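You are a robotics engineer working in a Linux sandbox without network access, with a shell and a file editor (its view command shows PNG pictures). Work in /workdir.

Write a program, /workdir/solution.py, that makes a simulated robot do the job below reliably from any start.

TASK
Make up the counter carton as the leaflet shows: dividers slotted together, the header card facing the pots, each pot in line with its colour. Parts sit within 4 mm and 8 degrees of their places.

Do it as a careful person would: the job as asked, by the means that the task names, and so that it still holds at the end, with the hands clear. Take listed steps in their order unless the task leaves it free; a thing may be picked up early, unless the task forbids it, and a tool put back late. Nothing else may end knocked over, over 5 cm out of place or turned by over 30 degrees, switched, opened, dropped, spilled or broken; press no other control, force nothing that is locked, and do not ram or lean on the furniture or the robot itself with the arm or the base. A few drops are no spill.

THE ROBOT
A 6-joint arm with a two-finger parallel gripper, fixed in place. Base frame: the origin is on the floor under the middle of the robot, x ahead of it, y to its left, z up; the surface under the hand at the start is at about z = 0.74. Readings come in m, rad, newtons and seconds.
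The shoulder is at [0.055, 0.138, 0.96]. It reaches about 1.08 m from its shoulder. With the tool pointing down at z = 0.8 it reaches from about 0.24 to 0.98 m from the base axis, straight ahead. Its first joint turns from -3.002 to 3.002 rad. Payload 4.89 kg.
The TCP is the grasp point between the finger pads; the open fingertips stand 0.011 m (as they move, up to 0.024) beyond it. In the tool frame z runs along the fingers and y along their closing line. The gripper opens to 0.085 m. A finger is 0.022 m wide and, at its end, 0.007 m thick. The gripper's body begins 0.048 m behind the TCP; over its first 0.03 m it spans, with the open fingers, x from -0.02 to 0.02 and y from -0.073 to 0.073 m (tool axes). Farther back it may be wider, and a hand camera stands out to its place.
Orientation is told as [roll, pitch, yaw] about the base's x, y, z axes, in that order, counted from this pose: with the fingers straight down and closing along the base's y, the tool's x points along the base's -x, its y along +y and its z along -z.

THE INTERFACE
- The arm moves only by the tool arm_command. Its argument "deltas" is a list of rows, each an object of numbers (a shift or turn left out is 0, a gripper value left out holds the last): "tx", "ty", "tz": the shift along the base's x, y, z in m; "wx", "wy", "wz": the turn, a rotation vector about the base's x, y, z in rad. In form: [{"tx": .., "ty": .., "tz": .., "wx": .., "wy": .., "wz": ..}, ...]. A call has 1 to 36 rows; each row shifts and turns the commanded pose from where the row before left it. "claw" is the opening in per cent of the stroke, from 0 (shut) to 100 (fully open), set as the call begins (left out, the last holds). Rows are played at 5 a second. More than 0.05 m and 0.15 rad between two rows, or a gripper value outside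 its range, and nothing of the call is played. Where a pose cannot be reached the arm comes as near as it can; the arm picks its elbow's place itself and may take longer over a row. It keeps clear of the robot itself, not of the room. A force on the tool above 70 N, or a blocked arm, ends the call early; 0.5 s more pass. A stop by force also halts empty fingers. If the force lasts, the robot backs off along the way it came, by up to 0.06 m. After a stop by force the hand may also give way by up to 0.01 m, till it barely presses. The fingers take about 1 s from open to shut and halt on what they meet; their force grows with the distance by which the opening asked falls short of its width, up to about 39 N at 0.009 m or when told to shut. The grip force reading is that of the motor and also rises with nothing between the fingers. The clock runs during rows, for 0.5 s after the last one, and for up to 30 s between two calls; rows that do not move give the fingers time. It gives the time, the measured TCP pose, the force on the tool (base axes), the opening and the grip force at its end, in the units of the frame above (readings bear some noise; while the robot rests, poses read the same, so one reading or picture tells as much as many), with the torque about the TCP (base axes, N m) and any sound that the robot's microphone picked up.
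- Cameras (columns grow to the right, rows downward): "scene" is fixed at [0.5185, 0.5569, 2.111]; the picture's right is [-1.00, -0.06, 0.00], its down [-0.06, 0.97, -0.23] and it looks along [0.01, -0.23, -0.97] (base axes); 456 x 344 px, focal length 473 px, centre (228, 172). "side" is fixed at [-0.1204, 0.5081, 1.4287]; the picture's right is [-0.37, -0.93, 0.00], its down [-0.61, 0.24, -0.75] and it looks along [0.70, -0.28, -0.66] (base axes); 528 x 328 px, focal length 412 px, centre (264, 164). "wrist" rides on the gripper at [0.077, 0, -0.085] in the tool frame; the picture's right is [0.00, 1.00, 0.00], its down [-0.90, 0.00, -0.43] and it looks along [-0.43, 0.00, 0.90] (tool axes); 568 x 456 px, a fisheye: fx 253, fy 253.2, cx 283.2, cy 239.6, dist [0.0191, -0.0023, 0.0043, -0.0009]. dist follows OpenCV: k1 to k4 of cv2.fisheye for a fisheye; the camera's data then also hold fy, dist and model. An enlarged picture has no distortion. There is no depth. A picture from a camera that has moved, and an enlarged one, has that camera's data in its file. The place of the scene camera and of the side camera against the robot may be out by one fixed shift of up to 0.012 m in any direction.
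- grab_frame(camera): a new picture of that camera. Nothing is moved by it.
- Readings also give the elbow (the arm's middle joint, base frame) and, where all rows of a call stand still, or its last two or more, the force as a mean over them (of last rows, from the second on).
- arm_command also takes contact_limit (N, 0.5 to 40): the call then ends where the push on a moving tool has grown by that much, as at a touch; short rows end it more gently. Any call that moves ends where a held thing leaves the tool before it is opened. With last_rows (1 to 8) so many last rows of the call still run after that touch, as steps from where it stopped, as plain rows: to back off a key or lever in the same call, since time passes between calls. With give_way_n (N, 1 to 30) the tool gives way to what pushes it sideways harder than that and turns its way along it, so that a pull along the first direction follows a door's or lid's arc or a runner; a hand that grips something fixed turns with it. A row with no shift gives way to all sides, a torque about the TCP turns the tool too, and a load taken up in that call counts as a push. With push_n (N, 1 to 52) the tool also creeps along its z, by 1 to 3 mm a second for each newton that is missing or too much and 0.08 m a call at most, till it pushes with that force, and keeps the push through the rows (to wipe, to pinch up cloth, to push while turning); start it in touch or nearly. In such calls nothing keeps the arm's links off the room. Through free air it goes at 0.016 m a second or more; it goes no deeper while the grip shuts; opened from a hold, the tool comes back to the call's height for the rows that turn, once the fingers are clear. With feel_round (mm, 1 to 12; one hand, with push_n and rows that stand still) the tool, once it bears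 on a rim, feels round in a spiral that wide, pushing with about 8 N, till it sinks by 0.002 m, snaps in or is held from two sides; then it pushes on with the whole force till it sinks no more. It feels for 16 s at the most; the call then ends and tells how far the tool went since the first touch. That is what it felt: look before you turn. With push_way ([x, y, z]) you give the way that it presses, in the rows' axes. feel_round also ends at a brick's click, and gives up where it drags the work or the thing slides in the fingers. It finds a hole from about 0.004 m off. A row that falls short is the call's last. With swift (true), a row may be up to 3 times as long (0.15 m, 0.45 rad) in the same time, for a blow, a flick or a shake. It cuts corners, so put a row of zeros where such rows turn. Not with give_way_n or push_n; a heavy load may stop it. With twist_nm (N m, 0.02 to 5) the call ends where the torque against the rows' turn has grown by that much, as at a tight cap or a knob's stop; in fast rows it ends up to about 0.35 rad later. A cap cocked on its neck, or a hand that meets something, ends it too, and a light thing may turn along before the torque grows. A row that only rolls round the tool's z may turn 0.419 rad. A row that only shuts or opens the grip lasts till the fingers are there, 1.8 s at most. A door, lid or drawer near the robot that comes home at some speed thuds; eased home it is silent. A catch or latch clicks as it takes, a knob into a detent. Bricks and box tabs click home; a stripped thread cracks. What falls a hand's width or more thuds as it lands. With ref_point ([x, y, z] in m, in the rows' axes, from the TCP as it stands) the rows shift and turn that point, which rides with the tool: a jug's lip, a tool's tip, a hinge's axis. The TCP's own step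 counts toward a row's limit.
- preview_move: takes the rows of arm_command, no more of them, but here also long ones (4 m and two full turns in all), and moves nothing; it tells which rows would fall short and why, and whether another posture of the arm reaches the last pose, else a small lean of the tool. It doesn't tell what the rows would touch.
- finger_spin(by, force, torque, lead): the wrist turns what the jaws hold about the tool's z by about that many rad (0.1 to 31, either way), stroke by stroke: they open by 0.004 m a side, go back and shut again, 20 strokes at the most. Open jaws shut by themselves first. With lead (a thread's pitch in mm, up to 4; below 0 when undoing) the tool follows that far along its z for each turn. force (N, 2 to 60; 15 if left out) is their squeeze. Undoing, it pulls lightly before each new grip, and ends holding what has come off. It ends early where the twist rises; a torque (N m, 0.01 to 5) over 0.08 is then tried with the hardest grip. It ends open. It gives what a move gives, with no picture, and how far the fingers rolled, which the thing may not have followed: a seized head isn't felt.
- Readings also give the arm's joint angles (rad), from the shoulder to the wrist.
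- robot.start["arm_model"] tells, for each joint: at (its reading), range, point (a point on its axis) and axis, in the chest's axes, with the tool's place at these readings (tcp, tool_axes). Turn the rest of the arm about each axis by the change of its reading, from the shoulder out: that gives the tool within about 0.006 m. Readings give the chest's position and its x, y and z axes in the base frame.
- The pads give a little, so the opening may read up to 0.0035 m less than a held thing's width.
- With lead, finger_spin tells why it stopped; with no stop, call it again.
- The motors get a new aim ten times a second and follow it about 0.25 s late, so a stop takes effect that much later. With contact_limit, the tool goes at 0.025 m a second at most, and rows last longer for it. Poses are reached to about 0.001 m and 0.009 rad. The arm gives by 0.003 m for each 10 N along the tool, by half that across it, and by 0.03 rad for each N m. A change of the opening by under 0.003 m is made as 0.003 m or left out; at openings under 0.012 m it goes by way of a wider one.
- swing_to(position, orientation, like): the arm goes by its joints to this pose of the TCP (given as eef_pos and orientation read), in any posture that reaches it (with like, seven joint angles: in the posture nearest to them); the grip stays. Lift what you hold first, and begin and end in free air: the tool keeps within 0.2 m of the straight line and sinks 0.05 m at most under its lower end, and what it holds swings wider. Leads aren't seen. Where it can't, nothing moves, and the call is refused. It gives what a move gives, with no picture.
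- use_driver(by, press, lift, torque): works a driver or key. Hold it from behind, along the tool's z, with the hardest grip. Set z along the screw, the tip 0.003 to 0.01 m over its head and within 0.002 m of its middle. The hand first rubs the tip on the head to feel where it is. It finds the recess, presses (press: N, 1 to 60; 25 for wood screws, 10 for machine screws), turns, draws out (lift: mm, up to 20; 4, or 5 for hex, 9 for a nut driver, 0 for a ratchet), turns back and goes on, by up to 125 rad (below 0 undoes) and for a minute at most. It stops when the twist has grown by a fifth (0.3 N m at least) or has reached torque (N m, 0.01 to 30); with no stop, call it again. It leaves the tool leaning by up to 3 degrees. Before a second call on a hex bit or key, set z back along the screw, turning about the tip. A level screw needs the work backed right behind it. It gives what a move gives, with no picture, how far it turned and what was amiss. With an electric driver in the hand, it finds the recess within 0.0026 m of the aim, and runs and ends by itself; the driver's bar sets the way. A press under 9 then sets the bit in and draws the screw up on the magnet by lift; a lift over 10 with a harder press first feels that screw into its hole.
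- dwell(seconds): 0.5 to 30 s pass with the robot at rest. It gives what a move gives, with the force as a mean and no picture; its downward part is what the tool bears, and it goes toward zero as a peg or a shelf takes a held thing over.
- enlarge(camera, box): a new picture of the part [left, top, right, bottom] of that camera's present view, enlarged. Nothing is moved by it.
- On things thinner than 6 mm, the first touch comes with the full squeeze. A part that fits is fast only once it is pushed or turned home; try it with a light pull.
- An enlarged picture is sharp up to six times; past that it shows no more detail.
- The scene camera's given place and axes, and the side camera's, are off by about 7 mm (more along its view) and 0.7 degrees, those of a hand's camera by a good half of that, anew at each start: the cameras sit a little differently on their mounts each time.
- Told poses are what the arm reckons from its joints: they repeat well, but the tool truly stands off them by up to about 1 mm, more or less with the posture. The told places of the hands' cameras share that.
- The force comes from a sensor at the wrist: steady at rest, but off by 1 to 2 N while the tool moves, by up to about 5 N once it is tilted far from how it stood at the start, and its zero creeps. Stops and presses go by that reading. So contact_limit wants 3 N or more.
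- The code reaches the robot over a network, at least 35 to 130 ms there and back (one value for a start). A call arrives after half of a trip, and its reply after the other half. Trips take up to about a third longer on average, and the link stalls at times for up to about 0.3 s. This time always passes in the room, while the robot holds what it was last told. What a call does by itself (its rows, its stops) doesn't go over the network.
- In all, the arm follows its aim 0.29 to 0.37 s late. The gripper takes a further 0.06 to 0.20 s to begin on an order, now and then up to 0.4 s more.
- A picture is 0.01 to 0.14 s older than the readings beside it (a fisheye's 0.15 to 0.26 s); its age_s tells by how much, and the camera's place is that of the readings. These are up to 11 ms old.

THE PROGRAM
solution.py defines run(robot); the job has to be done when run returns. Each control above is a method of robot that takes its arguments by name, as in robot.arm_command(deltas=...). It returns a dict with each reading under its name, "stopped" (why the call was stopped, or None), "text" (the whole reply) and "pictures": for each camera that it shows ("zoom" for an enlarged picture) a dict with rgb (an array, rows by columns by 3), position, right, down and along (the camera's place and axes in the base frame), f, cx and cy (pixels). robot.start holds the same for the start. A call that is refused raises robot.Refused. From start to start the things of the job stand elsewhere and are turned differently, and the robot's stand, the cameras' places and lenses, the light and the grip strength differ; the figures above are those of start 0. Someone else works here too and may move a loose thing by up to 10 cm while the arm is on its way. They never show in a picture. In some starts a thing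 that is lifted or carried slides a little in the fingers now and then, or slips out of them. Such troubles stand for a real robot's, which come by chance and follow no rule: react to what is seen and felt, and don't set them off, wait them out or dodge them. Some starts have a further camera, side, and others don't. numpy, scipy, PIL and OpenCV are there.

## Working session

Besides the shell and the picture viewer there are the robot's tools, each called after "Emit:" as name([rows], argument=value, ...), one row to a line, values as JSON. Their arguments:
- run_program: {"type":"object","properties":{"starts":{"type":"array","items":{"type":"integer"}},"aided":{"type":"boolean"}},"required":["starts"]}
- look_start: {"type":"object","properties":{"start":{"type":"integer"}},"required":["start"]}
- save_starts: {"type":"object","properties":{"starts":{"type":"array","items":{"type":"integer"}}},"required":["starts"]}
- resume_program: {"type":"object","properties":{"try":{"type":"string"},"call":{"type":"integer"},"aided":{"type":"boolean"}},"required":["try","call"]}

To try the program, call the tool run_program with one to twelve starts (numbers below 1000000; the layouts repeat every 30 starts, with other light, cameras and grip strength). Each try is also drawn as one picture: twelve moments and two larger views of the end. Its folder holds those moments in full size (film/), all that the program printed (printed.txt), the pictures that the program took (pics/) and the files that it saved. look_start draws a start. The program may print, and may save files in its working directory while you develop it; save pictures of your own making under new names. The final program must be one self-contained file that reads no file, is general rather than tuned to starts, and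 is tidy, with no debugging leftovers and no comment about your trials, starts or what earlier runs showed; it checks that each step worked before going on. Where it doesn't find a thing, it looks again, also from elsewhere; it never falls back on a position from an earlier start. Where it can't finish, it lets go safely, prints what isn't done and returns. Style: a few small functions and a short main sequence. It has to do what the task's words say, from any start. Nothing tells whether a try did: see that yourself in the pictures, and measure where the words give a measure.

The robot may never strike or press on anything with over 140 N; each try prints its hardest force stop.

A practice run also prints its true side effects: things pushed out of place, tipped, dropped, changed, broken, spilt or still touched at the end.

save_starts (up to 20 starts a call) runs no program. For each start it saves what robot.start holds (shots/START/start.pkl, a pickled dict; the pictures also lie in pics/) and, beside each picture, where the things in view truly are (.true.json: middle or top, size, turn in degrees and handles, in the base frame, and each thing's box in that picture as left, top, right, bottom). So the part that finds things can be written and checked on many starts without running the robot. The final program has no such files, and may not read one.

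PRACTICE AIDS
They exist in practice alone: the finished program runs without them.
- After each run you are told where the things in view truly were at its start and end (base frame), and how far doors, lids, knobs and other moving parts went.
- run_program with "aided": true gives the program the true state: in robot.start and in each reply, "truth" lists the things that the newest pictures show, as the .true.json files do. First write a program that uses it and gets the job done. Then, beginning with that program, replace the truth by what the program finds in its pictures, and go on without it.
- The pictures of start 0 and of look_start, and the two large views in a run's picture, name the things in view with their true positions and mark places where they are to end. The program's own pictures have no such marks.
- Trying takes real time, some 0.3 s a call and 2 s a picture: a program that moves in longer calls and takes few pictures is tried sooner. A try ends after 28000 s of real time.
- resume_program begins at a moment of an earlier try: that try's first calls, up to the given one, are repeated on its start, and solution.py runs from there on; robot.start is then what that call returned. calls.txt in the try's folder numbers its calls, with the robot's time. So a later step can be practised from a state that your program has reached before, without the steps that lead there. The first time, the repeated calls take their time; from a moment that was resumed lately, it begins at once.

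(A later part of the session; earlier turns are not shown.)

Emit:
run_program(starts=[0,1,2,3,4,6], aided=true)

```text
start 0: the program ran to its end; ended at 1384 s after 683 calls; force stops 0; side effects: cc header on the floor; picture: runs/025_start0/film.png
truly, at the start (base frame, m): long divider middle [0.428, 0.407, 0.768], turned -135.0 degrees; short divider middle [0.463, 0.371, 0.768], turned -135.0 degrees; long divider middle [0.357, 0.477, 0.768], turned -135.0 degrees; short divider middle [0.392, 0.442, 0.768], turned -135.0 degrees; red bolt pot middle [0.472, 0.13, 0.779], turned -66.0 degrees; red bolt pot middle [0.903, 0.108, 0.779], turned 21.0 degrees; red bolt pot middle [0.667, 0.142, 0.779], turned 16.0 degrees; blue nut pot middle [0.645, -0.04, 0.779], turned 98.0 degrees; blue nut pot middle [0.728, 0.11, 0.779], turned -14.0 degrees; blue nut pot middle [0.706, 0.03, 0.779], turned -25.0 degrees; yellow washer pot middle [0.746, 0.202, 0.779], turned -33.0 degrees; yellow washer pot middle [0.823, 0.066, 0.779], turned 140.0 degrees; yellow washer pot middle [0.546, 0.099, 0.779], turned -99.0 degrees; header card middle [0.32, 0.515, 0.811], turned 45.0 degrees; carton kit board middle [0.555, 0.251, 0.754], turned -45.0 degrees; counter carton middle [0.589, 0.285, 0.774], turned -45.0 degrees
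truly, at the end (base frame, m): long divider middle [0.604, 0.3, 0.772], turned 135.0 degrees; short divider middle [0.607, 0.264, 0.772], turned -135.0 degrees; long divider middle [0.571, 0.267, 0.772], turned 135.0 degrees; short divider middle [0.568, 0.302, 0.772], turned -135.0 degrees; red bolt pot middle [0.472, 0.13, 0.779], turned -66.0 degrees; red bolt pot middle [0.903, 0.108, 0.779], turned 21.0 degrees; red bolt pot middle [0.667, 0.142, 0.779], turned 16.0 degrees; blue nut pot middle [0.645, -0.04, 0.779], turned 98.0 degrees; blue nut pot middle [0.728, 0.11, 0.779], turned -14.0 degrees; blue nut pot middle [0.706, 0.03, 0.779], turned -25.0 degrees; yellow washer pot middle [0.746, 0.202, 0.779], turned -33.0 degrees; yellow washer pot middle [0.823, 0.066, 0.779], turned 140.0 degrees; yellow washer pot middle [0.546, 0.099, 0.779], turned -99.0 degrees; header card middle [0.246, 0.313, 0.001], turned 70.0 degrees; carton kit board middle [0.555, 0.251, 0.754], turned -45.0 degrees; counter carton middle [0.59, 0.285, 0.774], turned -45.0 degrees
Stopped: the header card fell and was not found again. Not done: the header card.

start 1: the program ran to its end; ended at 1307 s after 704 calls; force stops 0; side effects: none; picture: runs/025_start1/film.png
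truly, at the start (base frame, m): long divider middle [0.428, 0.477, 0.768], turned -135.0 degrees; short divider middle [0.463, 0.442, 0.768], turned -135.0 degrees; long divider middle [0.357, 0.548, 0.768], turned -135.0 degrees; short divider middle [0.392, 0.513, 0.768], turned -135.0 degrees; red bolt pot middle [0.694, 0.206, 0.779], turned 116.0 degrees; red bolt pot middle [0.881, 0.178, 0.779], turned 117.0 degrees; red bolt pot middle [0.618, 0.071, 0.779], turned -162.0 degrees; blue nut pot middle [0.729, -0.029, 0.779], turned -129.0 degrees; blue nut pot middle [0.498, 0.156, 0.779], turned 85.0 degrees; blue nut pot middle [0.847, 0.239, 0.779], turned 165.0 degrees; yellow washer pot middle [0.823, 0.051, 0.779], turned -69.0 degrees; yellow washer pot middle [0.494, 0.257, 0.779], turned -91.0 degrees; yellow washer pot middle [0.612, 0.189, 0.779], turned -18.0 degrees; header card middle [0.32, 0.585, 0.811], turned 45.0 degrees; carton kit board middle [0.555, 0.322, 0.754], turned -45.0 degrees
truly, at the end (base frame, m): long divider middle [0.604, 0.371, 0.772], turned 135.0 degrees; short divider middle [0.606, 0.335, 0.772], turned -135.0 degrees; long divider middle [0.57, 0.338, 0.772], turned -45.0 degrees; short divider middle [0.567, 0.374, 0.772], turned -135.0 degrees; red bolt pot middle [0.694, 0.206, 0.779], turned 116.0 degrees; red bolt pot middle [0.881, 0.178, 0.779], turned 117.0 degrees; red bolt pot middle [0.618, 0.071, 0.779], turned -162.0 degrees; blue nut pot middle [0.729, -0.029, 0.779], turned -129.0 degrees; blue nut pot middle [0.498, 0.156, 0.779], turned 85.0 degrees; blue nut pot middle [0.847, 0.239, 0.779], turned 165.0 degrees; yellow washer pot middle [0.823, 0.051, 0.779], turned -69.0 degrees; yellow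 washer pot middle [0.494, 0.257, 0.779], turned -91.0 degrees; yellow washer pot middle [0.612, 0.189, 0.779], turned -18.0 degrees; header card middle [0.639, 0.407, 0.815], turned -45.0 degrees; counter carton middle [0.589, 0.357, 0.774], turned -45.0 degrees; carton kit board middle [0.555, 0.322, 0.754], turned -45.0 degrees
The carton is made up.

start 2: the program ran to its end; ended at 716 s after 346 calls; force stops 0; side effects: none; picture: runs/025_start2/film.png
truly, at the start (base frame, m): long divider middle [0.605, 0.371, 0.768], turned -135.0 degrees; short divider middle [0.64, 0.336, 0.768], turned -135.0 degrees; long divider middle [0.534, 0.442, 0.768], turned -135.0 degrees; short divider middle [0.569, 0.407, 0.768], turned -135.0 degrees; red bolt pot middle [0.643, 0.148, 0.779], turned -10.0 degrees; red bolt pot middle [0.948, 0.105, 0.779], turned -108.0 degrees; red bolt pot middle [0.718, 0.12, 0.779], turned -32.0 degrees; blue nut pot middle [0.784, 0.006, 0.779], turned -163.0 degrees; blue nut pot middle [0.712, 0.03, 0.779], turned -107.0 degrees; blue nut pot middle [0.823, -0.089, 0.779], turned -78.0 degrees; yellow washer pot middle [0.916, 0.223, 0.779], turned 41.0 degrees; yellow washer pot middle [0.864, -0.147, 0.779], turned -105.0 degrees; yellow washer pot middle [0.998, -0.149, 0.759], turned -137.0 degrees; header card middle [0.496, 0.479, 0.811], turned 45.0 degrees; carton kit board middle [0.732, 0.216, 0.754], turned -45.0 degrees; counter carton middle [0.766, 0.25, 0.774], turned -45.0 degrees
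truly, at the end (base frame, m): long divider middle [0.471, 0.31, 0.829], turned 32.0 degrees; short divider middle [0.64, 0.335, 0.768], turned -135.0 degrees; long divider middle [0.534, 0.442, 0.768], turned -135.0 degrees; short divider middle [0.569, 0.407, 0.768], turned -135.0 degrees; red bolt pot middle [0.643, 0.148, 0.779], turned -10.0 degrees; red bolt pot middle [0.948, 0.105, 0.779], turned -108.0 degrees; red bolt pot middle [0.718, 0.12, 0.779], turned -32.0 degrees; blue nut pot middle [0.784, 0.006, 0.779], turned -163.0 degrees; blue nut pot middle [0.712, 0.03, 0.779], turned -107.0 degrees; blue nut pot middle [0.823, -0.089, 0.779], turned -78.0 degrees; yellow washer pot middle [0.916, 0.223, 0.779], turned 41.0 degrees; yellow washer pot middle [0.864, -0.147, 0.779], turned -105.0 degrees; yellow washer pot middle [0.998, -0.149, 0.759], turned -137.0 degrees; header card middle [0.497, 0.479, 0.811], turned 45.0 degrees
Stopped: the long divider fell and could not be stood up again. Not done: the back long divider, drawing the header aside, the front long divider, the right short divider, the left short divider, the header card.

start 3: the program ran to its end; ended at 974 s after 463 calls; force stops 1, the hardest at 288 N; side effects: none; picture: runs/025_start3/film.png
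truly, at the start (base frame, m): long divider middle [0.463, 0.301, 0.768], turned -135.0 degrees; short divider middle [0.499, 0.265, 0.768], turned -135.0 degrees; long divider middle [0.392, 0.371, 0.768], turned -135.0 degrees; short divider middle [0.428, 0.336, 0.768], turned -135.0 degrees; red bolt pot middle [0.922, -0.144, 0.758], turned 45.0 degrees; red bolt pot middle [0.751, -0.041, 0.779], turned 72.0 degrees; red bolt pot middle [0.478, 0.075, 0.779], turned -108.0 degrees; blue nut pot middle [0.688, -0.097, 0.779], turned 12.0 degrees; blue nut pot middle [0.66, 0.013, 0.779], turned 169.0 degrees; blue nut pot middle [0.599, -0.063, 0.779], turned -80.0 degrees; yellow washer pot middle [0.773, 0.185, 0.779], turned -40.0 degrees; yellow washer pot middle [0.547, -0.011, 0.779], turned 81.0 degrees; yellow washer pot middle [0.714, -0.187, 0.779], turned 3.0 degrees; header card middle [0.355, 0.409, 0.811], turned 45.0 degrees; carton kit board middle [0.59, 0.145, 0.754], turned -45.0 degrees; counter carton middle [0.625, 0.179, 0.774], turned -45.0 degrees
truly, at the end (base frame, m): long divider middle [0.626, 0.192, 0.772], turned -43.0 degrees; short divider middle [0.483, 0.261, 0.768], turned -133.0 degrees; long divider middle [0.531, 0.381, 0.75], turned 136.0 degrees; short divider middle [0.411, 0.329, 0.768], turned -133.0 degrees; red bolt pot middle [0.922, -0.144, 0.758], turned 45.0 degrees; red bolt pot middle [0.744, -0.038, 0.779], turned 74.0 degrees; red bolt pot middle [0.468, 0.07, 0.779], turned -107.0 degrees; blue nut pot middle [0.683, -0.096, 0.779], turned 13.0 degrees; blue nut pot middle [0.652, 0.013, 0.779], turned 171.0 degrees; blue nut pot middle [0.593, -0.065, 0.779], turned -78.0 degrees; yellow washer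 pot middle [0.76, 0.188, 0.779], turned -38.0 degrees; yellow washer pot middle [0.54, -0.015, 0.779], turned 83.0 degrees; yellow washer pot middle [0.712, -0.185, 0.779], turned 5.0 degrees; header card middle [0.407, 0.474, 0.811], turned 47.0 degrees; counter carton middle [0.612, 0.178, 0.774], turned -43.0 degrees; carton leaflet middle [0.827, 0.375, 0.873], turned -42.0 degrees
Stopped: the long divider fell and could not be stood up again. Not done: the front long divider, the right short divider, the left short divider, the header card.

start 4: the program ran to its end; ended at 1010 s after 549 calls; force stops 0; side effects: none; picture: runs/025_start4/film.png
truly, at the start (base frame, m): long divider middle [0.499, 0.336, 0.768], turned -135.0 degrees; short divider middle [0.534, 0.301, 0.768], turned -135.0 degrees; long divider middle [0.428, 0.407, 0.768], turned -135.0 degrees; short divider middle [0.463, 0.371, 0.768], turned -135.0 degrees; red bolt pot middle [0.96, -0.11, 0.758], turned -135.0 degrees; red bolt pot middle [0.997, 0.041, 0.779], turned -71.0 degrees; red bolt pot middle [0.626, 0.006, 0.779], turned 162.0 degrees; blue nut pot middle [0.76, 0.132, 0.779], turned -65.0 degrees; blue nut pot middle [0.892, 0.031, 0.779], turned -56.0 degrees; blue nut pot middle [0.559, 0.081, 0.779], turned -51.0 degrees; yellow washer pot middle [0.74, 0.063, 0.779], turned -55.0 degrees; yellow washer pot middle [0.499, 0.109, 0.779], turned 92.0 degrees; yellow washer pot middle [0.702, -0.122, 0.779], turned 22.0 degrees; header card middle [0.39, 0.444, 0.811], turned 45.0 degrees; carton kit board middle [0.626, 0.18, 0.754], turned -45.0 degrees; counter carton middle [0.66, 0.215, 0.774], turned -45.0 degrees
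truly, at the end (base frame, m): long divider middle [0.675, 0.229, 0.772], turned -45.0 degrees; short divider middle [0.677, 0.193, 0.772], turned -135.0 degrees; long divider middle [0.641, 0.196, 0.772], turned 135.0 degrees; short divider middle [0.638, 0.232, 0.772], turned -135.0 degrees; red bolt pot middle [0.96, -0.11, 0.758], turned -135.0 degrees; red bolt pot middle [0.997, 0.041, 0.779], turned -71.0 degrees; red bolt pot middle [0.627, 0.006, 0.779], turned 162.0 degrees; blue nut pot middle [0.76, 0.132, 0.779], turned -65.0 degrees; blue nut pot middle [0.892, 0.031, 0.779], turned -56.0 degrees; blue nut pot middle [0.559, 0.081, 0.779], turned -51.0 degrees; yellow washer pot middle [0.74, 0.063, 0.779], turned -55.0 degrees; yellow washer pot middle [0.499, 0.109, 0.779], turned 92.0 degrees; yellow washer pot middle [0.702, -0.122, 0.779], turned 22.0 degrees; header card middle [0.71, 0.266, 0.815], turned -45.0 degrees; counter carton middle [0.66, 0.215, 0.774], turned -45.0 degrees; carton kit board middle [0.626, 0.18, 0.754], turned -45.0 degrees
The carton is made up.

start 6: the program ran to its end; ended at 2468 s after 1240 calls; force stops 0; side effects: none; picture: runs/025_start6/film.png
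truly, at the start (base frame, m): long divider middle [0.428, 0.336, 0.768], turned -135.0 degrees; short divider middle [0.463, 0.301, 0.768], turned -135.0 degrees; long divider middle [0.357, 0.407, 0.768], turned -135.0 degrees; short divider middle [0.392, 0.371, 0.768], turned -135.0 degrees; red bolt pot middle [0.736, -0.142, 0.779], turned 37.0 degrees; red bolt pot middle [0.909, 0.006, 0.779], turned 15.0 degrees; red bolt pot middle [0.877, 0.085, 0.779], turned 15.0 degrees; blue nut pot middle [0.655, -0.153, 0.779], turned 12.0 degrees; blue nut pot middle [0.733, 0.0, 0.779], turned -151.0 degrees; blue nut pot middle [0.778, 0.124, 0.779], turned 20.0 degrees; yellow washer pot middle [0.609, -0.093, 0.779], turned 84.0 degrees; yellow washer pot middle [0.53, 0.055, 0.779], turned -29.0 degrees; yellow washer pot middle [0.627, 0.004, 0.779], turned -65.0 degrees; header card middle [0.32, 0.444, 0.811], turned 45.0 degrees
truly, at the end (base frame, m): long divider middle [0.587, 0.247, 0.772], turned 136.0 degrees; short divider middle [0.59, 0.211, 0.772], turned 46.0 degrees; long divider middle [0.555, 0.213, 0.772], turned -44.0 degrees; short divider middle [0.552, 0.249, 0.772], turned 46.0 degrees; red bolt pot middle [0.725, -0.122, 0.779], turned 38.0 degrees; red bolt pot middle [0.895, 0.029, 0.779], turned 16.0 degrees; red bolt pot middle [0.862, 0.107, 0.779], turned 16.0 degrees; blue nut pot middle [0.645, -0.133, 0.779], turned 13.0 degrees; blue nut pot middle [0.719, 0.02, 0.779], turned -150.0 degrees; blue nut pot middle [0.762, 0.145, 0.779], turned 21.0 degrees; yellow washer pot middle [0.597, -0.075, 0.779], turned 85.0 degrees; yellow washer pot middle [0.516, 0.072, 0.779], turned -28.0 degrees; yellow washer pot middle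 [0.614, 0.022, 0.779], turned -64.0 degrees; header card middle [0.621, 0.283, 0.815], turned -44.0 degrees; counter carton middle [0.573, 0.233, 0.774], turned -44.0 degrees; carton kit board middle [0.538, 0.198, 0.754], turned -44.0 degrees
The carton is made up.
```

```bash
cd /workdir && python dev/rec.py runs/025_* | cut -c1-260
```

```text
== runs/025_start0 clock 1383.6

DROPPED long divider 0 12 | seat:F rack:N
     [-184.3 -21.6 20.4] 6 ('err', [-1, 0, 1], 0) sc0.90 #82 plan:c3.75 side0 slant0. SLIP ! scoop_card ('a move was stopped') rack:N
     [-184.5 -22. 17.4] 1 ('err', [-1, 0, -2], 0) sc0.95 #111 plan:c3.86 side0 slant0. scooped righted ins:T rack:Y ins:T seat:T rack:Y
DROPPED long divider 8 15 | seat:F rack:N
     [-108.4 -4.4 42.8] 90 ('err', [-0, 0, -0], 92) sc0.91 #227 plan:c20.41 side0 slant0. scooped righted ins:T rack:Y SLIP ! insert_card ('a move was stopped') seat:F rack:Y ins:T seat:T
DROPPED short divider 1 9 | seat:F rack:N
     [-106.7 -19.3 21.1] 4 ('err', [0, -0, 2], 0) sc0.89 #348 plan:c5.50 side0 slant0. scooped righted ins:T rack:Y ins:T seat:T
DROPPED short divider 5 12 | seat:F rack:N
     [-132.4 -10.6 19.5] 1 ('err', [1, 0, 0], 1) sc0.87 #442 plan:c3.04 side0 slant0. scooped righted SLIP ! insert_card ('a move was stopped') rack:N
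     [-280.6 -166.3 18.7] 3 ('err', [-0, -1, -0], 0) sc0.85 #480 plan:c3.19 side0 slant0. scooped righted SLIP ! insert_card ('a move was stopped') rack:N
     [-279.8 -69. 10. ] 64 ('err', [-1, 0, 0], 63) sc1.30 #519 plan:c16.45 side0 slant0. scooped righted ins:T rack:Y ins:T seat:T
DROPPED header card 7 18 | seat:F rack:N
     [-244.8 95.2 4.3] 93 ('err', [-0, 0, -1], 93) sc1.17 #607 plan:c24.28 side-1 slant0. scooped ! right_card ('the fingers missed a card') rack:N ! find_fallen Trouble('the header card fell and was not foun ! recover_card Trouble('the header card fell and wa
== runs/025_start1 clock 1307.2

DROPPED long divider 3 12 | seat:F rack:N
     [-119.3 -13.9 2.2] 82 ('err', [-1, 1, 1], 90) sc0.83 #110 plan:none nudged rack:N
     [-121.3 -185.7 2.2] 87 ('err', [-1, 1, 1], 90) sc1.20 #138 plan:c22.70 side0 slant0. ! scoop_card ('the fingers met something beside a card') rack:N
     [-121.3 -185.4 1.9] 88 ('err', [-1, 1, 1], 90) sc1.18 #165 plan:c23.37 side0 slant0. ! scoop_card ('the fingers met something beside a card') rack:N
     [-121.2 -185.7 2.3] 88 ('err', [-1, 1, 1], 90) sc1.20 #192 plan:c23.77 side0 slant0. scooped righted ins:T rack:Y ins:T seat:T rack:Y
DROPPED long divider 10 15 | seat:F rack:N
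     [-63.1 -39.8 36.3] 98 ('err', [-1, 0, -1], 100) sc1.15 #320 plan:c17.15 side1 slant0. scooped righted ins:T rack:Y ins:T seat:T
DROPPED short divider 3 9 | seat:F rack:N
     [-48. -7.6 43. ] 91 ('err', [-1, 0, -1], 90) sc1.05 #431 plan:c22.19 side0 slant0. scooped righted ins:T rack:Y ins:T seat:T
DROPPED short divider 2 12 | seat:F rack:N
     [-189.7 -18.3 20.2] 3 ('err', [0, -0, 1], 1) sc0.84 #551 plan:c3.04 side0 slant0. scooped righted ins:T rack:Y ins:T seat:T
DROPPED header card 10 18 | seat:F rack:N
     [-106.9 53.6 40.8] 76 ('err', [0, 0, -0], 76) sc0.76 #644 plan:c17.24 side0 slant0. scooped righted ins:T rack:Y ins:T seat:T
== runs/025_start2 clock 716.1

DROPPED long divider 2 12 | seat:F rack:N
     [-125.6 -19. 9.3] 64 ('err', [-0, -0, 1], 70) sc1.01 #82 plan:c25.67 side1 slant-20. ! scoop_card ('the fingers met something beside a card') rack:N
     [-125.6 -18.7 8.7] 66 ('err', [-0, -0, 1], 70) sc0.93 #109 plan:c26.75 side-1 slant20. ! scoop_card ('the fingers met something beside a card') rack:N
     [-125.8 -19.5 9.2] 65 ('err', [-0, -1, 1], 70) sc0.93 #136 plan:c28.16 side1 slant-20. ! scoop_card ('the fingers met something beside a card') rack:N
     [-125.7 -18.9 8.5] 64 ('err', [-0, -0, 0], 70) sc0.95 #163 plan:c28.13 side-1 slant20. ! scoop_card ('the fingers met something beside a card') rack:N
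     [-125.6 -19. 8.4] 63 ('err', [-0, -0, 0], 70) sc0.91 #190 plan:c28.79 side1 slant0. ! scoop_card ('the fingers met something beside a card') rack:N
     [-125.9 -18.4 7.9] 66 ('err', [-1, 0, -0], 70) sc0.94 #217 plan:c30.10 side-1 slant20. ! scoop_card ('the fingers met something beside a card') rack:N
     [-126.1 -18.4 8.5] 66 ('err', [-1, 0, 0], 70) sc0.93 #244 plan:c30.56 side1 slant-20. ! scoop_card ('the fingers met something beside a card') rack:N
     [-126. -18.3 7.8] 64 ('err', [-1, 0, -0], 70) sc0.94 #271 plan:c31.50 side-1 slant20. ! scoop_card ('the fingers met something beside a card') rack:N
     [-126.1 -18.2 7.9] 65 ('err', [-1, 0, -0], 70) sc0.94 #298 plan:c31.92 side1 slant0. ! scoop_card ('the fingers met something beside a card') rack:N
     [-125.8 -18.4 7.9] 65 ('err', [-0, 0, -0], 70) sc0.92 #325 plan:c32.49 side1 slant-40. scooped ! right_card ('the fingers missed a card') ! recover_card Trouble('the long divider fell and could not  ! pack_card Trouble('the long divider fell and could not
== runs/025_start3 clock 973.6

DROPPED long divider 7 12 | seat:F rack:N
     [-44. -9.1 29.6] 99 ('err', [-0, 0, -1], 100) sc1.24 #82 plan:c19.34 side1 slant0. scooped righted ins:T rack:Y ins:T seat:T rack:Y
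DROPPED long divider 5 16 | seat:F rack:N
     [-192. -27.9 27.3] 103 ('err', [0, -0, -1], 103) sc0.95 #207 plan:c25.21 side2 slant0. scooped ! right_card ('a move was stopped') rack:N
     [-208.5 111.8 2.6] 88 ('err', [-1, -1, 2], 90) sc1.04 #244 plan:none nudged rack:N
     [-207.7 108. 2.3] 88 ('err', [-0, -0, 1], 90) sc1.10 #270 plan:none nudged rack:N
     [-207.7 114.7 2.3] 87 ('err', [-0, -0, 1], 90) sc1.04 #296 plan:none nudged rack:N
     [-207.4 114.8 1.8] 86 ('err', [0, -0, 1], 90) sc1.06 #322 plan:none nudged rack:N
     [-207.8 110.9 2.5] 88 ('err', [-0, -0, 2], 90) sc1.06 #349 plan:none nudged rack:N
     [-207.5 112.8 2.2] 86 ('err', [-1, -0, 1], 90) sc1.05 #375 plan:none nudged rack:N
     [-208.1 93.8 1.4] 86 ('err', [-1, -0, 0], 90) sc1.19 #401 plan:none nudged rack:N
     [-208.1 85.4 2.2] 86 ('err', [-1, -0, 1], 90) sc1.21 #427 plan:none nudged rack:N
     [-208.9 82. 1.9] 87 ('err', [-1, 0, 1], 90) sc1.19 #454 plan:none nudged ! recover_card Trouble('the long divider fell and could not  ! pack_card Trouble('the long divider fell and could not be 
== runs/025_start4 clock 1010.5

DROPPED long divider 6 12 | seat:F rack:N
     [-56.6 -15.9 33.4] 106 ('err', [-0, 1, 0], 106) sc1.23 #82 plan:c18.62 side1 slant0. scooped righted ins:T rack:Y ins:T seat:T rack:Y
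DROPPED long divider 0 15 | seat:F rack:N
     [-280.1 -24.9 18.1] 4 ('err', [-2, 0, -1], 1) sc0.75 #213 plan:c4.29 side0 slant0. scooped righted ins:T rack:Y ins:T seat:T
DROPPED short divider 3 9 | seat:F rack:N
     [-65.3 -11.6 62.8] 1 ('err', [1, -0, 2], 1) sc0.88 #303 plan:c2.98 side0 slant0. scooped righted ins:T rack:Y ins:T seat:T
DROPPED short divider 0 12 | seat:F rack:N
     [-223.9 -22.6 21.9] 1 ('err', [1, -0, 3], 0) sc0.95 #393 plan:c2.95 side0 slant0. scooped righted ins:T rack:Y ins:T seat:T
DROPPED header card 7 18 | seat:F rack:N
     [-160.5 37.1 27.8] 88 ('err', [-0, -1, -0], 88) sc0.78 #487 plan:c19.70 side1 slant0. scooped righted ins:T rack:Y ins:T seat:T
== runs/025_start6 clock 2467.8

DROPPED long divider 5 12 | seat:F rack:N
     [-111.5 17. 45.7] 86 ('err', [-1, -1, -0], 86) sc0.85 #91 plan:c19.17 side0 slant0. scooped righted ins:T rack:Y ins:T seat:T rack:Y
DROPPED long divider 3 15 | seat:F rack:N
     [-220.9 -27. 14.7] 78 ('err', [0, -1, 1], 80) sc1.11 #203 plan:c23.68 side1 slant0. ! scoop_card ('a move was stopped') rack:N
     [-220.9 -25.4 15.2] 77 ('err', [0, 1, 1], 80) sc0.98 #228 plan:c23.89 side-1 slant0. scooped ! right_card ('a move was stopped') rack:N
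     [-216.2 89.6 20.6] 3 ('err', [1, -0, 2], 0) sc1.04 #272 plan:c3.28 side0 slant0. scooped righted ins:T rack:Y
DROPPED long divider 9 15 | seat:F rack:N
     [-116.7 -4.5 42.2] 91 ('err', [-0, -1, -1], 92) sc0.97 #356 plan:c21.75 side0 slant0. scooped righted ins:T rack:Y ins:T seat:T
DROPPED short divider 0 9 | seat:F rack:N
     [-126.8 -21.6 9.1] 63 ('err', [-1, -0, 2], 73) sc1.08 #460 plan:c18.75 side0 slant-20. ! scoop_card ('the fingers missed a card') rack:N
     [-135.1 -20.6 3.3] 84 ('err', [-2, -0, 2], 90) sc1.08 #489 plan:none nudged rack:N
     [-140.3 -187.8 1.3] 89 ('err', [-0, 0, 0], 90) sc1.28 #516 plan:c26.60 side0 slant0. SLIP ! scoop_card ('a move was stopped') rack:N
     [-153.7 -186.1 0.9] 89 ('err', [-0, -0, -0], 90) sc1.23 #545 plan:c26.51 side0 slant0. scooped righted ins:T rack:Y ins:T seat:T
DROPPED short divider 5 12 | seat:F rack:N
     [-133.4 -0.4 2.4] 80 ('err', [-1, 0, 1], 90) sc1.06 #650 plan:none nudged rack:N
     [-131.8 -186.4 1.1] 90 ('err', [0, -0, 0], 90) sc1.27 #678 plan:c27.06 side0 slant0. scooped ! right_card ('the fingers missed a card') rack:N
     [-293.2 -155.9 1.4] 88 ('err', [-1, -0, 0], 90) sc1.30 #716 plan:none nudged rack:N
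     [-292.8 -188.6 1.3] 91 ('err', [-0, -0, 0], 90) sc1.31 #743 plan:none nudged rack:N
     [-293.2 -199.4 0.9] 88 ('err', [-1, 0, -0], 90) sc1.24 #770 plan:none nudged rack:N
     [-293.2 -210.3 0.6] 89 ('err', [-1, -1, -0], 90) sc1.24 #797 plan:c29.79 side-1 slant0. ! scoop_card ('the fingers met something beside a card') rack:N
     [-293.1 -210.3 1. ] 89 ('err', [-0, -1, 0], 90) sc1.21 #824 plan:c29.61 side1 slant0. SLIP ! scoop_card ('the fingers missed a card') rack:N
     [-304.3 -209.4 1.2] 88 ('err', [-0, -0, 0], 90) sc1.22 #854 plan:c30.48 side-1 slant0. scooped ! right_card ('a move was stopped') rack:N
     [-228.6 87.9 19.6] 1 ('err', [1, -0, 1], 0) sc0.90 #898 plan:c3.14 side0 slant0. scooped righted ins:T rack:Y
DROPPED short divider 6 11 | seat:F rack:N
     [-128. -0. 20.9] 2 ('err', [0, 0, 2], 0) sc0.91 #988 plan:c9.22 side0 slant0. ! scoop_card ('the fingers met something beside a card') rack:N
     [-127.6 0.5 19.8] 1 ('err', [1, 0, 1], 0) sc0.98 #1027 plan:c10.71 side0 slant0. ! scoop_card ('the fingers met something beside a card') rack:N
     [-127.6 0.5 22.5] 1 ('err', [1, 0, 4], 0) sc0.97 #1067 plan:c10.94 side0 slant0. scooped righted ins:T rack:Y ins:T seat:T
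DROPPED header card 10 18 | seat:F rack:N
     [-143.9 47.3 39.2] 84 ('err', [0, -1, -1], 83) sc0.81 #1164 plan:c19.59 side1 slant0. scooped righted ins:T rack:Y ins:T seat:T
```

```bash
cd /workdir && f(){ grep -n -B$3 "$2" runs/025_start$1/log.txt | grep -v " pic\|true \[" | cut -c1-250; echo ----; }; f 3 "! right_card" 16; f 6 "! right_card Setback('a move" 12; f 6 "! scoop_card Setback('a move" 6; grep -n "force" runs/025_start3/calls.txt | head -3 | cut -c1-300
```

```text
209-     FOUND long divider [-192.   -27.9   27.3] 103 ('err', [0.0, -0.0, -1.0], 103)
211-     > plan_pinch (<[-207.6  -17.8   23.1] [-88.3 -56.8  34.8]>, long divider) #207
212-     < plan_pinch (25.21, <[-212.9 -104.7   33. ] [52.5 20.6 58.2]>, [ 0.21 -0.95  0.22], 2, <[-75.   0.  10.] [0. 0. 0.]>) 0.3s
214-     > scoop_card ((25.21, <[-212.9 -104.7   33. ] [52.5 20.6 58.2]>, [ 0.21 -0.95  0.22], 2, <[-75.   0.  10.] [0. 0. 0.]>)) #207
215-       #208 {'claw': 28.2} [-31.7 -86.4 272.2] F [0.0, -0.1, -0.4] gap 0.0237 None 
216-       #211 {'contact_limit': 5} [-201.2 -111.5   36.5] F [0.3, 0.0, 0.9] gap 0.0237 None 
217-       #212 {'contact_limit': 5} [-212.9 -104.2   33.2] F [0.0, -0.1, 0.9] gap 0.0237 None 
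218-       #213 {'claw': 0.0} [-213.5 -104.2   35.2] F [-2.1, 1.5, 9.1] gap 0.0051 None 
219-       #215 {'claw': 0.0} [-212.8 -104.5  132.6] F [-0.2, -0.7, -0.8] gap 0.0029 None 
220-     < scoop_card None 0.0s
221-     > right_card (long divider, 2, <[-75.   0.  10.] [0. 0. 0.]>) #215
222-       #219 {'contact_limit': 3} [-274.8   89.8   47.1] F [0.3, 0.0, -0.6] gap 0.0029 stopped in row 13: the force on the tool changed by as much  
223-       #220 {'claw': 14.1} [-274.8   89.8   47.1] F [0.3, -0.1, -0.3] gap 0.012 None 
224-       #222 {} [-284.8   92.8   57.3] F [-0.5, -1.3, -1.2] gap 0.012 stopped in row 13: the force on the tool passed its limit at 
225:     ! right_card Setback('a move was stopped')
----
239-       #229 {'claw': 28.2} [-94.3  13.6 272.4] F [-2.0, 0.2, 0.7] gap 0.0243 None 
240-       #232 {'contact_limit': 5} [-214.9   68.8   33.7] F [-0.7, -1.7, 2.7] gap 0.0243 None 
241-       #233 {'contact_limit': 5} [-216.3   54.4   33.6] F [-0.4, -1.2, 3.0] gap 0.0243 None 
242-       #234 {'claw': 0.0} [-216.1   54.5   34.6] F [-0.6, -0.5, 7.4] gap 0.0127 None 
243-       #236 {'claw': 0.0} [-216.7   55.2  133.6] F [-0.9, -2.0, 2.9] gap 0.0027 None 
244-     < scoop_card None 0.0s
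245-     > right_card (long divider, -1, <[ 5.6  0.  10. ] [0. 0. 0.]>) #236
246-       #240 {'contact_limit': 3} [-195.2   90.8  174.1] F [0.4, -0.2, 0.9] gap 0.0027 stopped in row 10: the force on the tool changed by as much  
247-       #241 {'claw': 14.1} [-195.2   90.8  174.1] F [0.3, -0.5, 0.3] gap 0.0119 None 
248-       #244 {'claw': 0.0} [-176.1   90.4  164.6] F [-2.7, -0.6, 1.7] gap 0.0027 None 
249-       #248 {'contact_limit': 3} [-285.3   90.4   64.4] F [2.7, -3.4, 6.2] gap 0.0027 stopped in row 2: the force on the tool changed by as much a 
250-       #249 {'claw': 14.1} [-284.1   90.6   63.4] F [2.3, -1.4, 3.4] gap 0.0119 None 
251:     ! right_card Setback('a move was stopped')
--
842-       #855 {'claw': 28.2} [-116.6 -185.8  281. ] F [-3.2, 0.2, -0.1] gap 0.0235 None 
843-       #858 {'contact_limit': 5} [-215.1 -225.7   20.9] F [-3.9, -0.1, 1.8] gap 0.0235 None 
844-       #859 {'contact_limit': 5} [-229.3 -225.8   20.9] F [-4.5, -1.0, 0.7] gap 0.0235 None 
845-       #860 {'claw': 0.0} [-229.2 -225.7   21.1] F [-4.3, -0.8, 1.6] gap 0.0057 None 
846-       #862 {'claw': 0.0} [-228.8 -225.9  120.7] F [-5.0, -0.5, 1.1] gap 0.0032 None 
847-     < scoop_card None 0.0s
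848-     > right_card (short divider, -1, <[-14.   0.  19.] [0. 0. 0.]>) #862
849-       #866 {'contact_limit': 3} [-228.9   88.7  156.5] F [-1.4, 0.5, -0.5] gap 0.0032 stopped in row 12: the force on the tool changed by as much  
850-       #867 {'claw': 14.1} [-228.9   88.7  156.5] F [-1.3, 0.3, -1.0] gap 0.0119 None 
851-       #870 {'claw': 0.0} [-191.    89.1  140.8] F [-4.1, -1.0, 1.3] gap 0.0027 None 
852-       #874 {'contact_limit': 3} [-288.3   88.5   63.8] F [0.6, -1.6, 3.3] gap 0.0027 stopped in row 2: the force on the tool changed by as much a 
853-       #875 {'claw': 14.1} [-288.5   88.6   64.1] F [1.1, -1.2, 1.7] gap 0.0119 None 
854:     ! right_card Setback('a move was stopped')
----
208-     > plan_pinch (<[-239.5  -25.6   18.6] [-60.9 -58.7  68.9]>, long divider) #203
209-     < plan_pinch (23.68, <[-216.6   53.    33. ] [-45.   12.8   0.4]>, [0.76 0.64 0.04], 1, <[-5.6  0.  10. ] [0. 0. 0.]>) 0.4s
211-     > scoop_card ((23.68, <[-216.6   53.    33. ] [-45.   12.8   0.4]>, [0.76 0.64 0.04], 1, <[-5.6  0.  10. ] [0. 0. 0.]>)) #203
212-       #204 {'claw': 28.2} [-61.6 -86.8 272.7] F [-1.8, 0.5, 0.7] gap 0.0243 None 
213-       #206 {} [-207.6   94.4   66.2] F [-0.8, -0.8, 3.1] gap 0.0243 stopped in row 6: the arm was blocked; the commanded pose is 
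214:     ! scoop_card Setback('a move was stopped')
--
501-     > scoop_card ((26.60, <[-113.7 -226.9   20.6] [42.5 40.3 80.7]>, [ 0.68 -0.74  0.01], 0, <[-37.8   0.   19. ] [0. 0. 0.]>)) #516
502-       #517 {'claw': 28.2} [  -0.8 -239.7  273.2] F [-1.8, 0.7, 0.2] gap 0.0235 None 
503-       #520 {'contact_limit': 5} [ -99.8 -227.3   20.7] F [-3.5, -0.8, 2.0] gap 0.0235 None 
504-       #521 {'contact_limit': 5} [-113.7 -226.9   20.8] F [-3.9, -0.4, 2.2] gap 0.0235 None 
505-       #522 {'claw': 0.0} [-113.7 -227.    20.9] F [-3.7, -0.8, 1.8] gap 0.0 None 
506-       #523 {} [-113.8 -227.    22.6] F [-3.4, -0.7, 2.7] gap 0.0 stopped in row 1: the held thing left the tool; the commande 
507:     ! scoop_card Setback('a move was stopped')
----
```

View /workdir/runs/025_start3/film.png

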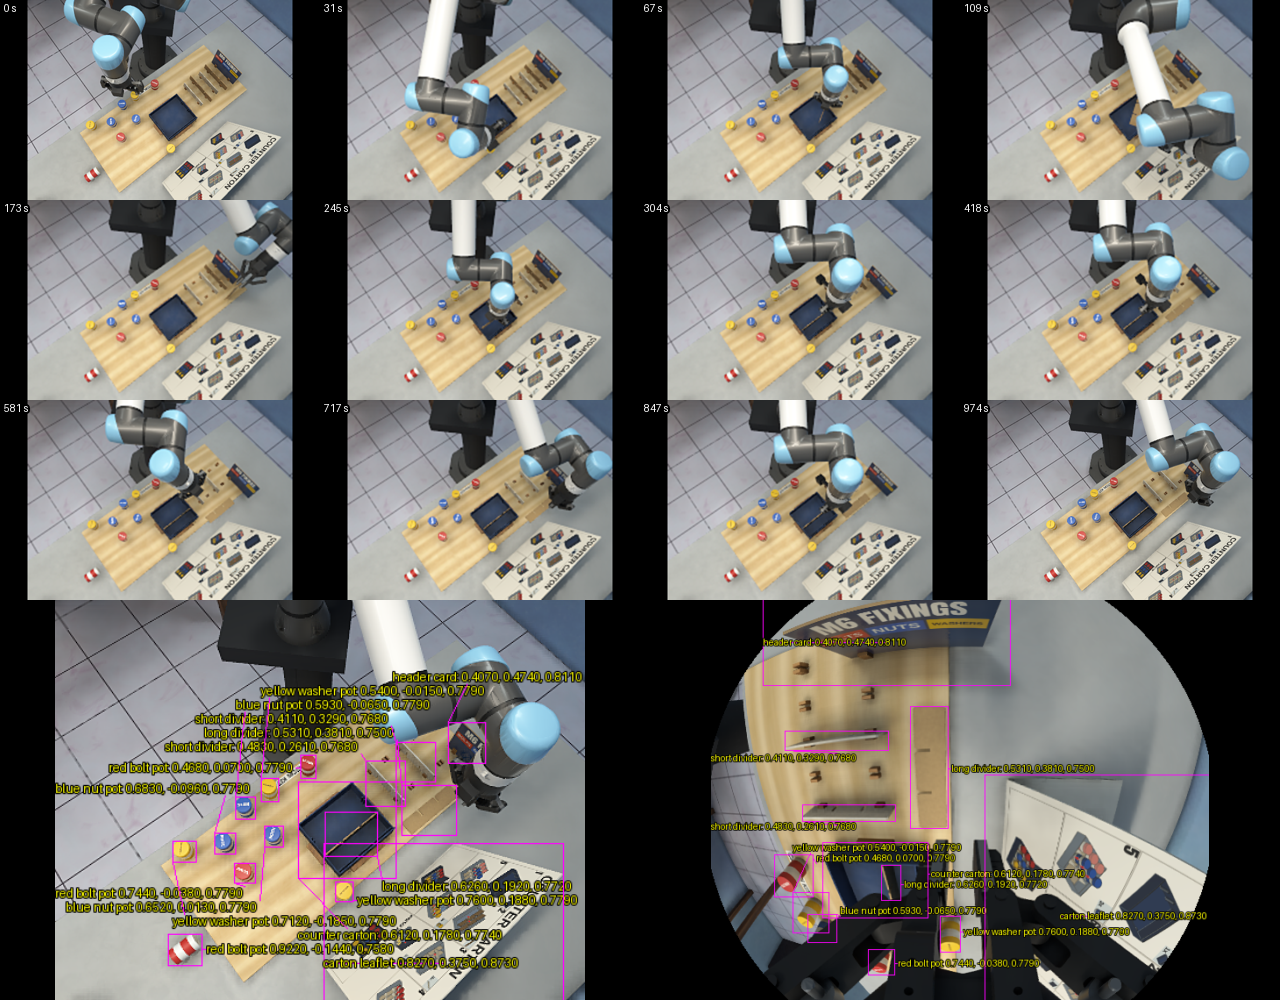

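```bash
cd /workdir && f(){ grep -n -m$4 -B$3 "$2" runs/025_start$1/log.txt | grep -v " pic\|true \[" | cut -c1-200; echo ----; }; f 0 "! right_card" 16 1; f 6 "! right_card Setback('the fingers" 14 1; f 2 "! scoop_card" 4 3; f 2 "! right_card" 14 1;  f 1 "! scoop_card" 4 2; grep -n -A4 "> scoop_card" runs/025_start1/log.txt | sed -n 13,17p | cut -c1-200; grep -n -A4 "> scoop_card ((9.22\|> scoop_card ((10.71" runs/025_start6/log.txt | cut -c1-200; cat dev/t17.py | head -50
```

```text
646-     > plan_pinch (<[-300.8  122.8    0.9] [-86.2 -46.6  53.7]>, header card) #607
647-     < plan_pinch (24.28, <[-229.9   -1.3   31.1] [-18.4 -61.5 143.5]>, [-0.94 -0.31  0.12], -1, <[-57.5   0.   10. ] [0. 0. 0.]>) 0.3s
649-     > scoop_card ((24.28, <[-229.9   -1.3   31.1] [-18.4 -61.5 143.5]>, [-0.94 -0.31  0.12], -1, <[-57.5   0.   10. ] [0. 0. 0.]>)) #607
650-       #608 {'claw': 28.2} [-36.2  12.7 272.2] F [-0.8, 0.8, 0.3] gap 0.0245 None 
651-       #611 {'contact_limit': 5} [-236.1  -13.8   32.6] F [-0.8, -0.2, 0.0] gap 0.0245 None 
652-       #612 {'contact_limit': 5} [-230.    -1.5   31.1] F [-0.8, -0.3, 0.1] gap 0.0245 None 
653-       #613 {'claw': 0.0} [-229.3   -1.1   32.8] F [-0.4, -0.8, 2.5] gap 0.0108 None 
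654-       #615 {'claw': 0.0} [-229.5   -1.4  131.5] F [-0.4, -0.5, -1.5] gap 0.0029 None 
655-     < scoop_card None 0.0s
656-     > right_card (header card, -1, <[-57.5   0.   10. ] [0. 0. 0.]>) #615
657-       #619 {'contact_limit': 3} [-337.  -165.4  171. ] F [0.3, 0.4, 0.6] gap 0.0029 stopped in row 12: the force on the tool changed by as much  
658-       #620 {'claw': 14.1} [-337.  -165.6  171. ] F [0.4, 0.3, 0.0] gap 0.012 None 
659-       #621 {} [-337.1 -165.6  164.8] F [0.5, 0.3, 0.3] gap 0.012 None ['heard: thud, thud']
660-       #623 {'claw': 0.0} [-211.7 -165.1  164.9] F [-0.5, 1.2, 1.1] gap 0.0 None 
661:     ! right_card Setback('the fingers missed a card')
----
664-     > plan_pinch (<[-112.8 -186.3    1.1] [69.2 69.6 69.4]>, short divider) #678
665-     < plan_pinch (27.06, <[-103.  -236.7   20.4] [-42.3  42.  -82.4]>, [ 0.71 -0.7  -0.  ], 0, <[50.4  0.  19. ] [0. 0. 0.]>) 0.2s
667-     > scoop_card ((27.06, <[-103.  -236.7   20.4] [-42.3  42.  -82.4]>, [ 0.71 -0.7  -0.  ], 0, <[50.4  0.  19. ] [0. 0. 0.]>)) #678
668-       #679 {'claw': 28.2} [   7.  -245.2  273.1] F [-2.0, 0.5, 0.1] gap 0.0243 None 
669-       #682 {'contact_limit': 5} [ -88.9 -236.8   20.3] F [-3.5, -0.2, 2.8] gap 0.024 None 
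670-       #683 {'contact_limit': 5} [-102.5 -236.2   20.5] F [-3.7, -1.1, 2.4] gap 0.0243 None 
671-       #684 {'claw': 0.0} [-102.4 -236.2   20.7] F [-3.6, -1.2, 3.1] gap 0.0035 None 
672-       #686 {'claw': 0.0} [-102.7 -236.3  120.3] F [-3.7, -0.8, 2.2] gap 0.0032 None 
673-     < scoop_card None 0.0s
674-     > right_card (short divider, 0, <[50.4  0.  19. ] [0. 0. 0.]>) #686
675-       #690 {'contact_limit': 3} [-242.2 -166.1   57.9] F [-0.4, -0.3, 0.5] gap 0.0032 stopped in row 11: the force on the tool changed by as much  
676-       #691 {'claw': 14.1} [-242.2 -166.1   57.9] F [-0.5, -0.3, 0.0] gap 0.0119 None 
677-       #694 {'claw': 0.0} [-292.5 -167.5   41.6] F [-0.7, -0.1, -0.7] gap 0.0 None 
678:     ! right_card Setback('the fingers missed a card')
----
86-     > scoop_card ((25.67, <[-127.8 -105.9   29.1] [ 55.2   6.3 -21.1]>, [-0.68 -0.74 -0.  ], 1, <[-13.8   0.   13.6] [  0. -20.   0.]>)) #82
87-       #83 {'claw': 28.2} [ -0.1 -67.5 271.4] F [-0.8, -0.5, 1.2] gap 0.0243 None 
88-       #86 {'contact_limit': 5} [-127.6 -120.6   30.4] F [-0.8, -1.3, 1.0] gap 0.0243 stopped in row 13: the force on the tool changed by as much  
89-       #87 {'contact_limit': 5} [-127.9 -116.9   30.4] F [-0.9, -1.1, 1.2] gap 0.0243 stopped in row 3: the force on the tool changed by as much a 
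90:     ! scoop_card Setback('the fingers met something beside a card')
--
114-     > scoop_card ((26.75, <[-130.4 -106.    28.7] [  6.6 -76.3 141.6]>, [-0.67 -0.74 -0.01], -1, <[16.6  0.  13.6] [ 0. 20.  0.]>)) #109
115-       #110 {'claw': 28.2} [  -7.5 -159.8  271.3] F [-1.1, -0.2, 0.9] gap 0.024 None 
116-       #113 {'contact_limit': 5} [-129.6 -122.2   30.2] F [-1.0, -1.5, 1.8] gap 0.024 stopped in row 13: the force on the tool changed by as much  
117-       #114 {'contact_limit': 5} [-129.3 -119.9   30.2] F [-0.8, -1.1, 1.3] gap 0.024 stopped in row 3: the force on the tool changed by as much a 
118:     ! scoop_card Setback('the fingers met something beside a card')
--
142-     > scoop_card ((28.16, <[-130.  -106.8   29.2] [ 55.9   5.9 -20.2]>, [-0.67 -0.74 -0.01], 1, <[-16.6   0.   13.6] [  0. -20.   0.]>)) #136
143-       #137 {'claw': 28.2} [ -10.1 -162.4  271.9] F [-1.3, -0.5, 1.0] gap 0.024 None 
144-       #140 {'contact_limit': 5} [-129.9 -122.8   30.2] F [-0.3, -1.2, 1.5] gap 0.024 stopped in row 13: the force on the tool changed by as much  
145-       #141 {'contact_limit': 5} [-130.2 -117.2   30.4] F [-1.0, -0.5, 1.4] gap 0.024 stopped in row 4: the force on the tool changed by as much a 
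146:     ! scoop_card Setback('the fingers met something beside a card')
----
335-     > plan_pinch (<[-142.9  -19.4   16. ] [ 51.4 -48.4 -76.8]>, long divider) #325
336-     < plan_pinch (32.49, <[-130.9 -105.5   29.3] [ 51.  -11.8 -29.6]>, [-0.67 -0.74 -0.  ], 1, <[-18.2   0.   13.4] [  0. -40.   0.]>) 0.5s
338-     > scoop_card ((32.49, <[-130.9 -105.5   29.3] [ 51.  -11.8 -29.6]>, [-0.67 -0.74 -0.  ], 1, <[-18.2   0.   13.4] [  0. -40.   0.]>)) #325
339-       #326 {'claw': 28.2} [ -15.7 -159.9  271.4] F [-0.4, 0.1, 1.6] gap 0.024 None 
340-       #329 {'contact_limit': 5} [-130.6 -120.3   29.8] F [0.4, -0.2, 1.6] gap 0.024 stopped in row 13: the force on the tool changed by as much  
341-       #330 {'contact_limit': 5} [-131.2 -110.8   30. ] F [0.8, 0.2, 0.9] gap 0.024 stopped in row 6: the force on the tool changed by as much a 
342-       #331 {'claw': 0.0} [-131.  -110.6   30.2] F [1.1, 0.0, 1.4] gap 0.0057 None 
343-       #333 {'claw': 0.0} [-131.2 -110.4  129.8] F [0.5, 0.3, 0.0] gap 0.0033 None 
344-     < scoop_card None 0.0s
345-     > right_card (long divider, 1, <[-18.2   0.   13.4] [  0. -40.   0.]>) #333
346-       #337 {'contact_limit': 3} [-298.2 -164.3  177.6] F [1.2, 1.0, -0.9] gap 0.0027 stopped in row 10: the force on the tool changed by as much  
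347-       #338 {'claw': 14.1} [-298.2 -164.3  177.6] F [1.2, 0.9, -1.0] gap 0.012 None 
348-       #341 {'claw': 0.0} [-305.1 -165.2  165. ] F [1.5, 1.0, -1.0] gap 0.0 None 
349:     ! right_card Setback('the fingers missed a card')
----
121-     > scoop_card ((22.70, <[-146.3 -230.7   19.6] [-39.2 -40.2  82.2]>, [-0.7   0.72  0.05], 0, <[-45.   0.  15.] [0. 0. 0.]>)) #138
122-       #139 {'claw': 28.2} [ -23.3 -227.7  276.8] F [-1.5, -1.5, 0.8] gap 0.0237 None 
123-       #142 {'contact_limit': 5} [-160.5 -229.8   20.5] F [2.4, 0.1, -2.1] gap 0.0237 None 
124-       #143 {'contact_limit': 5} [-153.  -230.9   20.2] F [2.5, 0.3, -2.4] gap 0.0237 stopped in row 5: the force on the tool changed by as much a 
125:     ! scoop_card Setback('the fingers met something beside a card')
--
149-     > scoop_card ((23.37, <[-146.7 -230.2   19.1] [ 41.2 -40.9 -84. ]>, [-0.7   0.72  0.03], 0, <[45.  0. 15.] [0. 0. 0.]>)) #165
150-       #166 {'claw': 28.2} [ -16.6 -236.3  276.6] F [-1.4, -0.8, 0.6] gap 0.0237 None 
151-       #169 {'contact_limit': 5} [-161.  -230.    19.9] F [2.4, 1.4, 0.7] gap 0.0232 None 
152-       #170 {'contact_limit': 5} [-159.3 -229.6   19.9] F [3.6, 0.2, 1.0] gap 0.0232 stopped in row 3: the force on the tool changed by as much a 
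153:     ! scoop_card Setback('the fingers met something beside a card')
----
177:     > scoop_card ((23.77, <[-147.1 -260.5   19. ] [-40.1 -40.7  81.9]>, [-0.69  0.72  0.04], 0, <[-75.   0.  15.] [0. 0. 0.]>)) #192
178-       #193 {'claw': 28.2} [ -22.2 -236.8  276.2] F [-1.2, -1.4, 0.9] gap 0.0237 None 
179-       #196 {'contact_limit': 5} [-161.2 -260.1   18.8] F [1.4, 1.0, 1.3] gap 0.0237 None 
180-       #197 {'contact_limit': 5} [-148.  -260.7   18.5] F [1.6, 1.4, 0.7] gap 0.0237 None 
181-       #198 {'claw': 0.0} [-147.2 -261.    18.5] F [2.9, 0.4, -0.3] gap 0.0053 None 
955:     > scoop_card ((9.22, <[-132.2   -0.1   49.4] [-6.5 -6.7 90.5]>, [-0.03  0.03  1.  ], 0, <[ 0.  0. 10.] [0. 0. 0.]>)) #988
956-       #989 {'claw': 28.2} [-62.1 -61.4 272.1] F [-3.2, -0.1, -0.7] gap 0.0235 None 
957-       #992 {'contact_limit': 5} [-132.5    0.3   63.4] F [-1.1, 0.0, -1.5] gap 0.0235 None 
958-       #993 {'contact_limit': 5} [-132.3    0.2   57.5] F [-1.5, 0.0, 0.1] gap 0.0235 stopped in row 4: the force on the tool changed by as much a 
959-     ! scoop_card Setback('the fingers met something beside a card')
--
990:     > scoop_card ((10.71, <[-134.     0.5   47.7] [ 10.  -10.1 -88.4]>, [-0.01  0.01  1.  ], 0, <[ 0.  0. 10.] [0. 0. 0.]>)) #1027
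991-       #1028 {'claw': 28.2} [-100.   -62.5  271.9] F [-3.4, 1.1, -0.7] gap 0.0243 None 
992-       #1032 {'contact_limit': 5} [-134.2    1.    61.3] F [-0.3, 0.0, -0.6] gap 0.0243 None 
993-       #1033 {'contact_limit': 5} [-134.3    0.9   55.5] F [-1.4, -0.5, -0.2] gap 0.0243 stopped in row 5: the force on the tool changed by as much a 
994-     ! scoop_card Setback('the fingers met something beside a card')
from t11 import *
import sol
from multiprocessing import Pool
CK={c.name:c for c in (LONG,SHORT,HEADER)}
def draw(v,f,card,col=(255,0,255),im=None):
    im=np.clip(v.rgb,0,255).astype(np.uint8).copy() if im is None else im
    for q in v.project(apply(f,card_border(card)[:,0])): cv2.circle(im,tuple(np.clip(q,-999,999).round().astype(int)),2,col,-1)
    return im
def collect(pats):
    D={}
    for r in sorted(sum((glob.glob('../runs/'+p) for p in pats),[])):
        L,c,m,g=loadrun(r)
        for i,e in enumerate(L):
            if 'drop' in e and len(e['drop'])==5:
                j=i
                while L[j-1]['tag'].endswith('find_fallen'): j-=1
                name,cards,last,found,pots=e['drop']
                D[r[8:11]+'_'+r.split('start')[1]+'#%d'%e['n']]=dict(c=c,m=m,g=g,es=L[j:i+1],name=name,cards=cards,last=last,found=found,pots=pots)
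    return D
def case(d):
    site=Site(d['c']); site.cards=[(f,CK[n]) for f,n in d['cards']]; site.pots=[Pot(*p) for p in d['pots']]
    return site,CK[d['name']],[View(e['pic'],d['m'],d['g']) for e in d['es']]
if __name__=='__main__':
    D=collect(['021_*']); pickle.dump(D,open('falls.pkl','wb')); ims=[]
    for k in ('021_0#440','021_2#238'):
        site,card,vs=case(D[k]); print(_l:=apply(inverse(site.carton),place_of(D[k]['last'])))
        ims+=[draw(v,D[k]['found'],card) for v in vs[:6]]
    mont(ims,6,size=(320,320))
```

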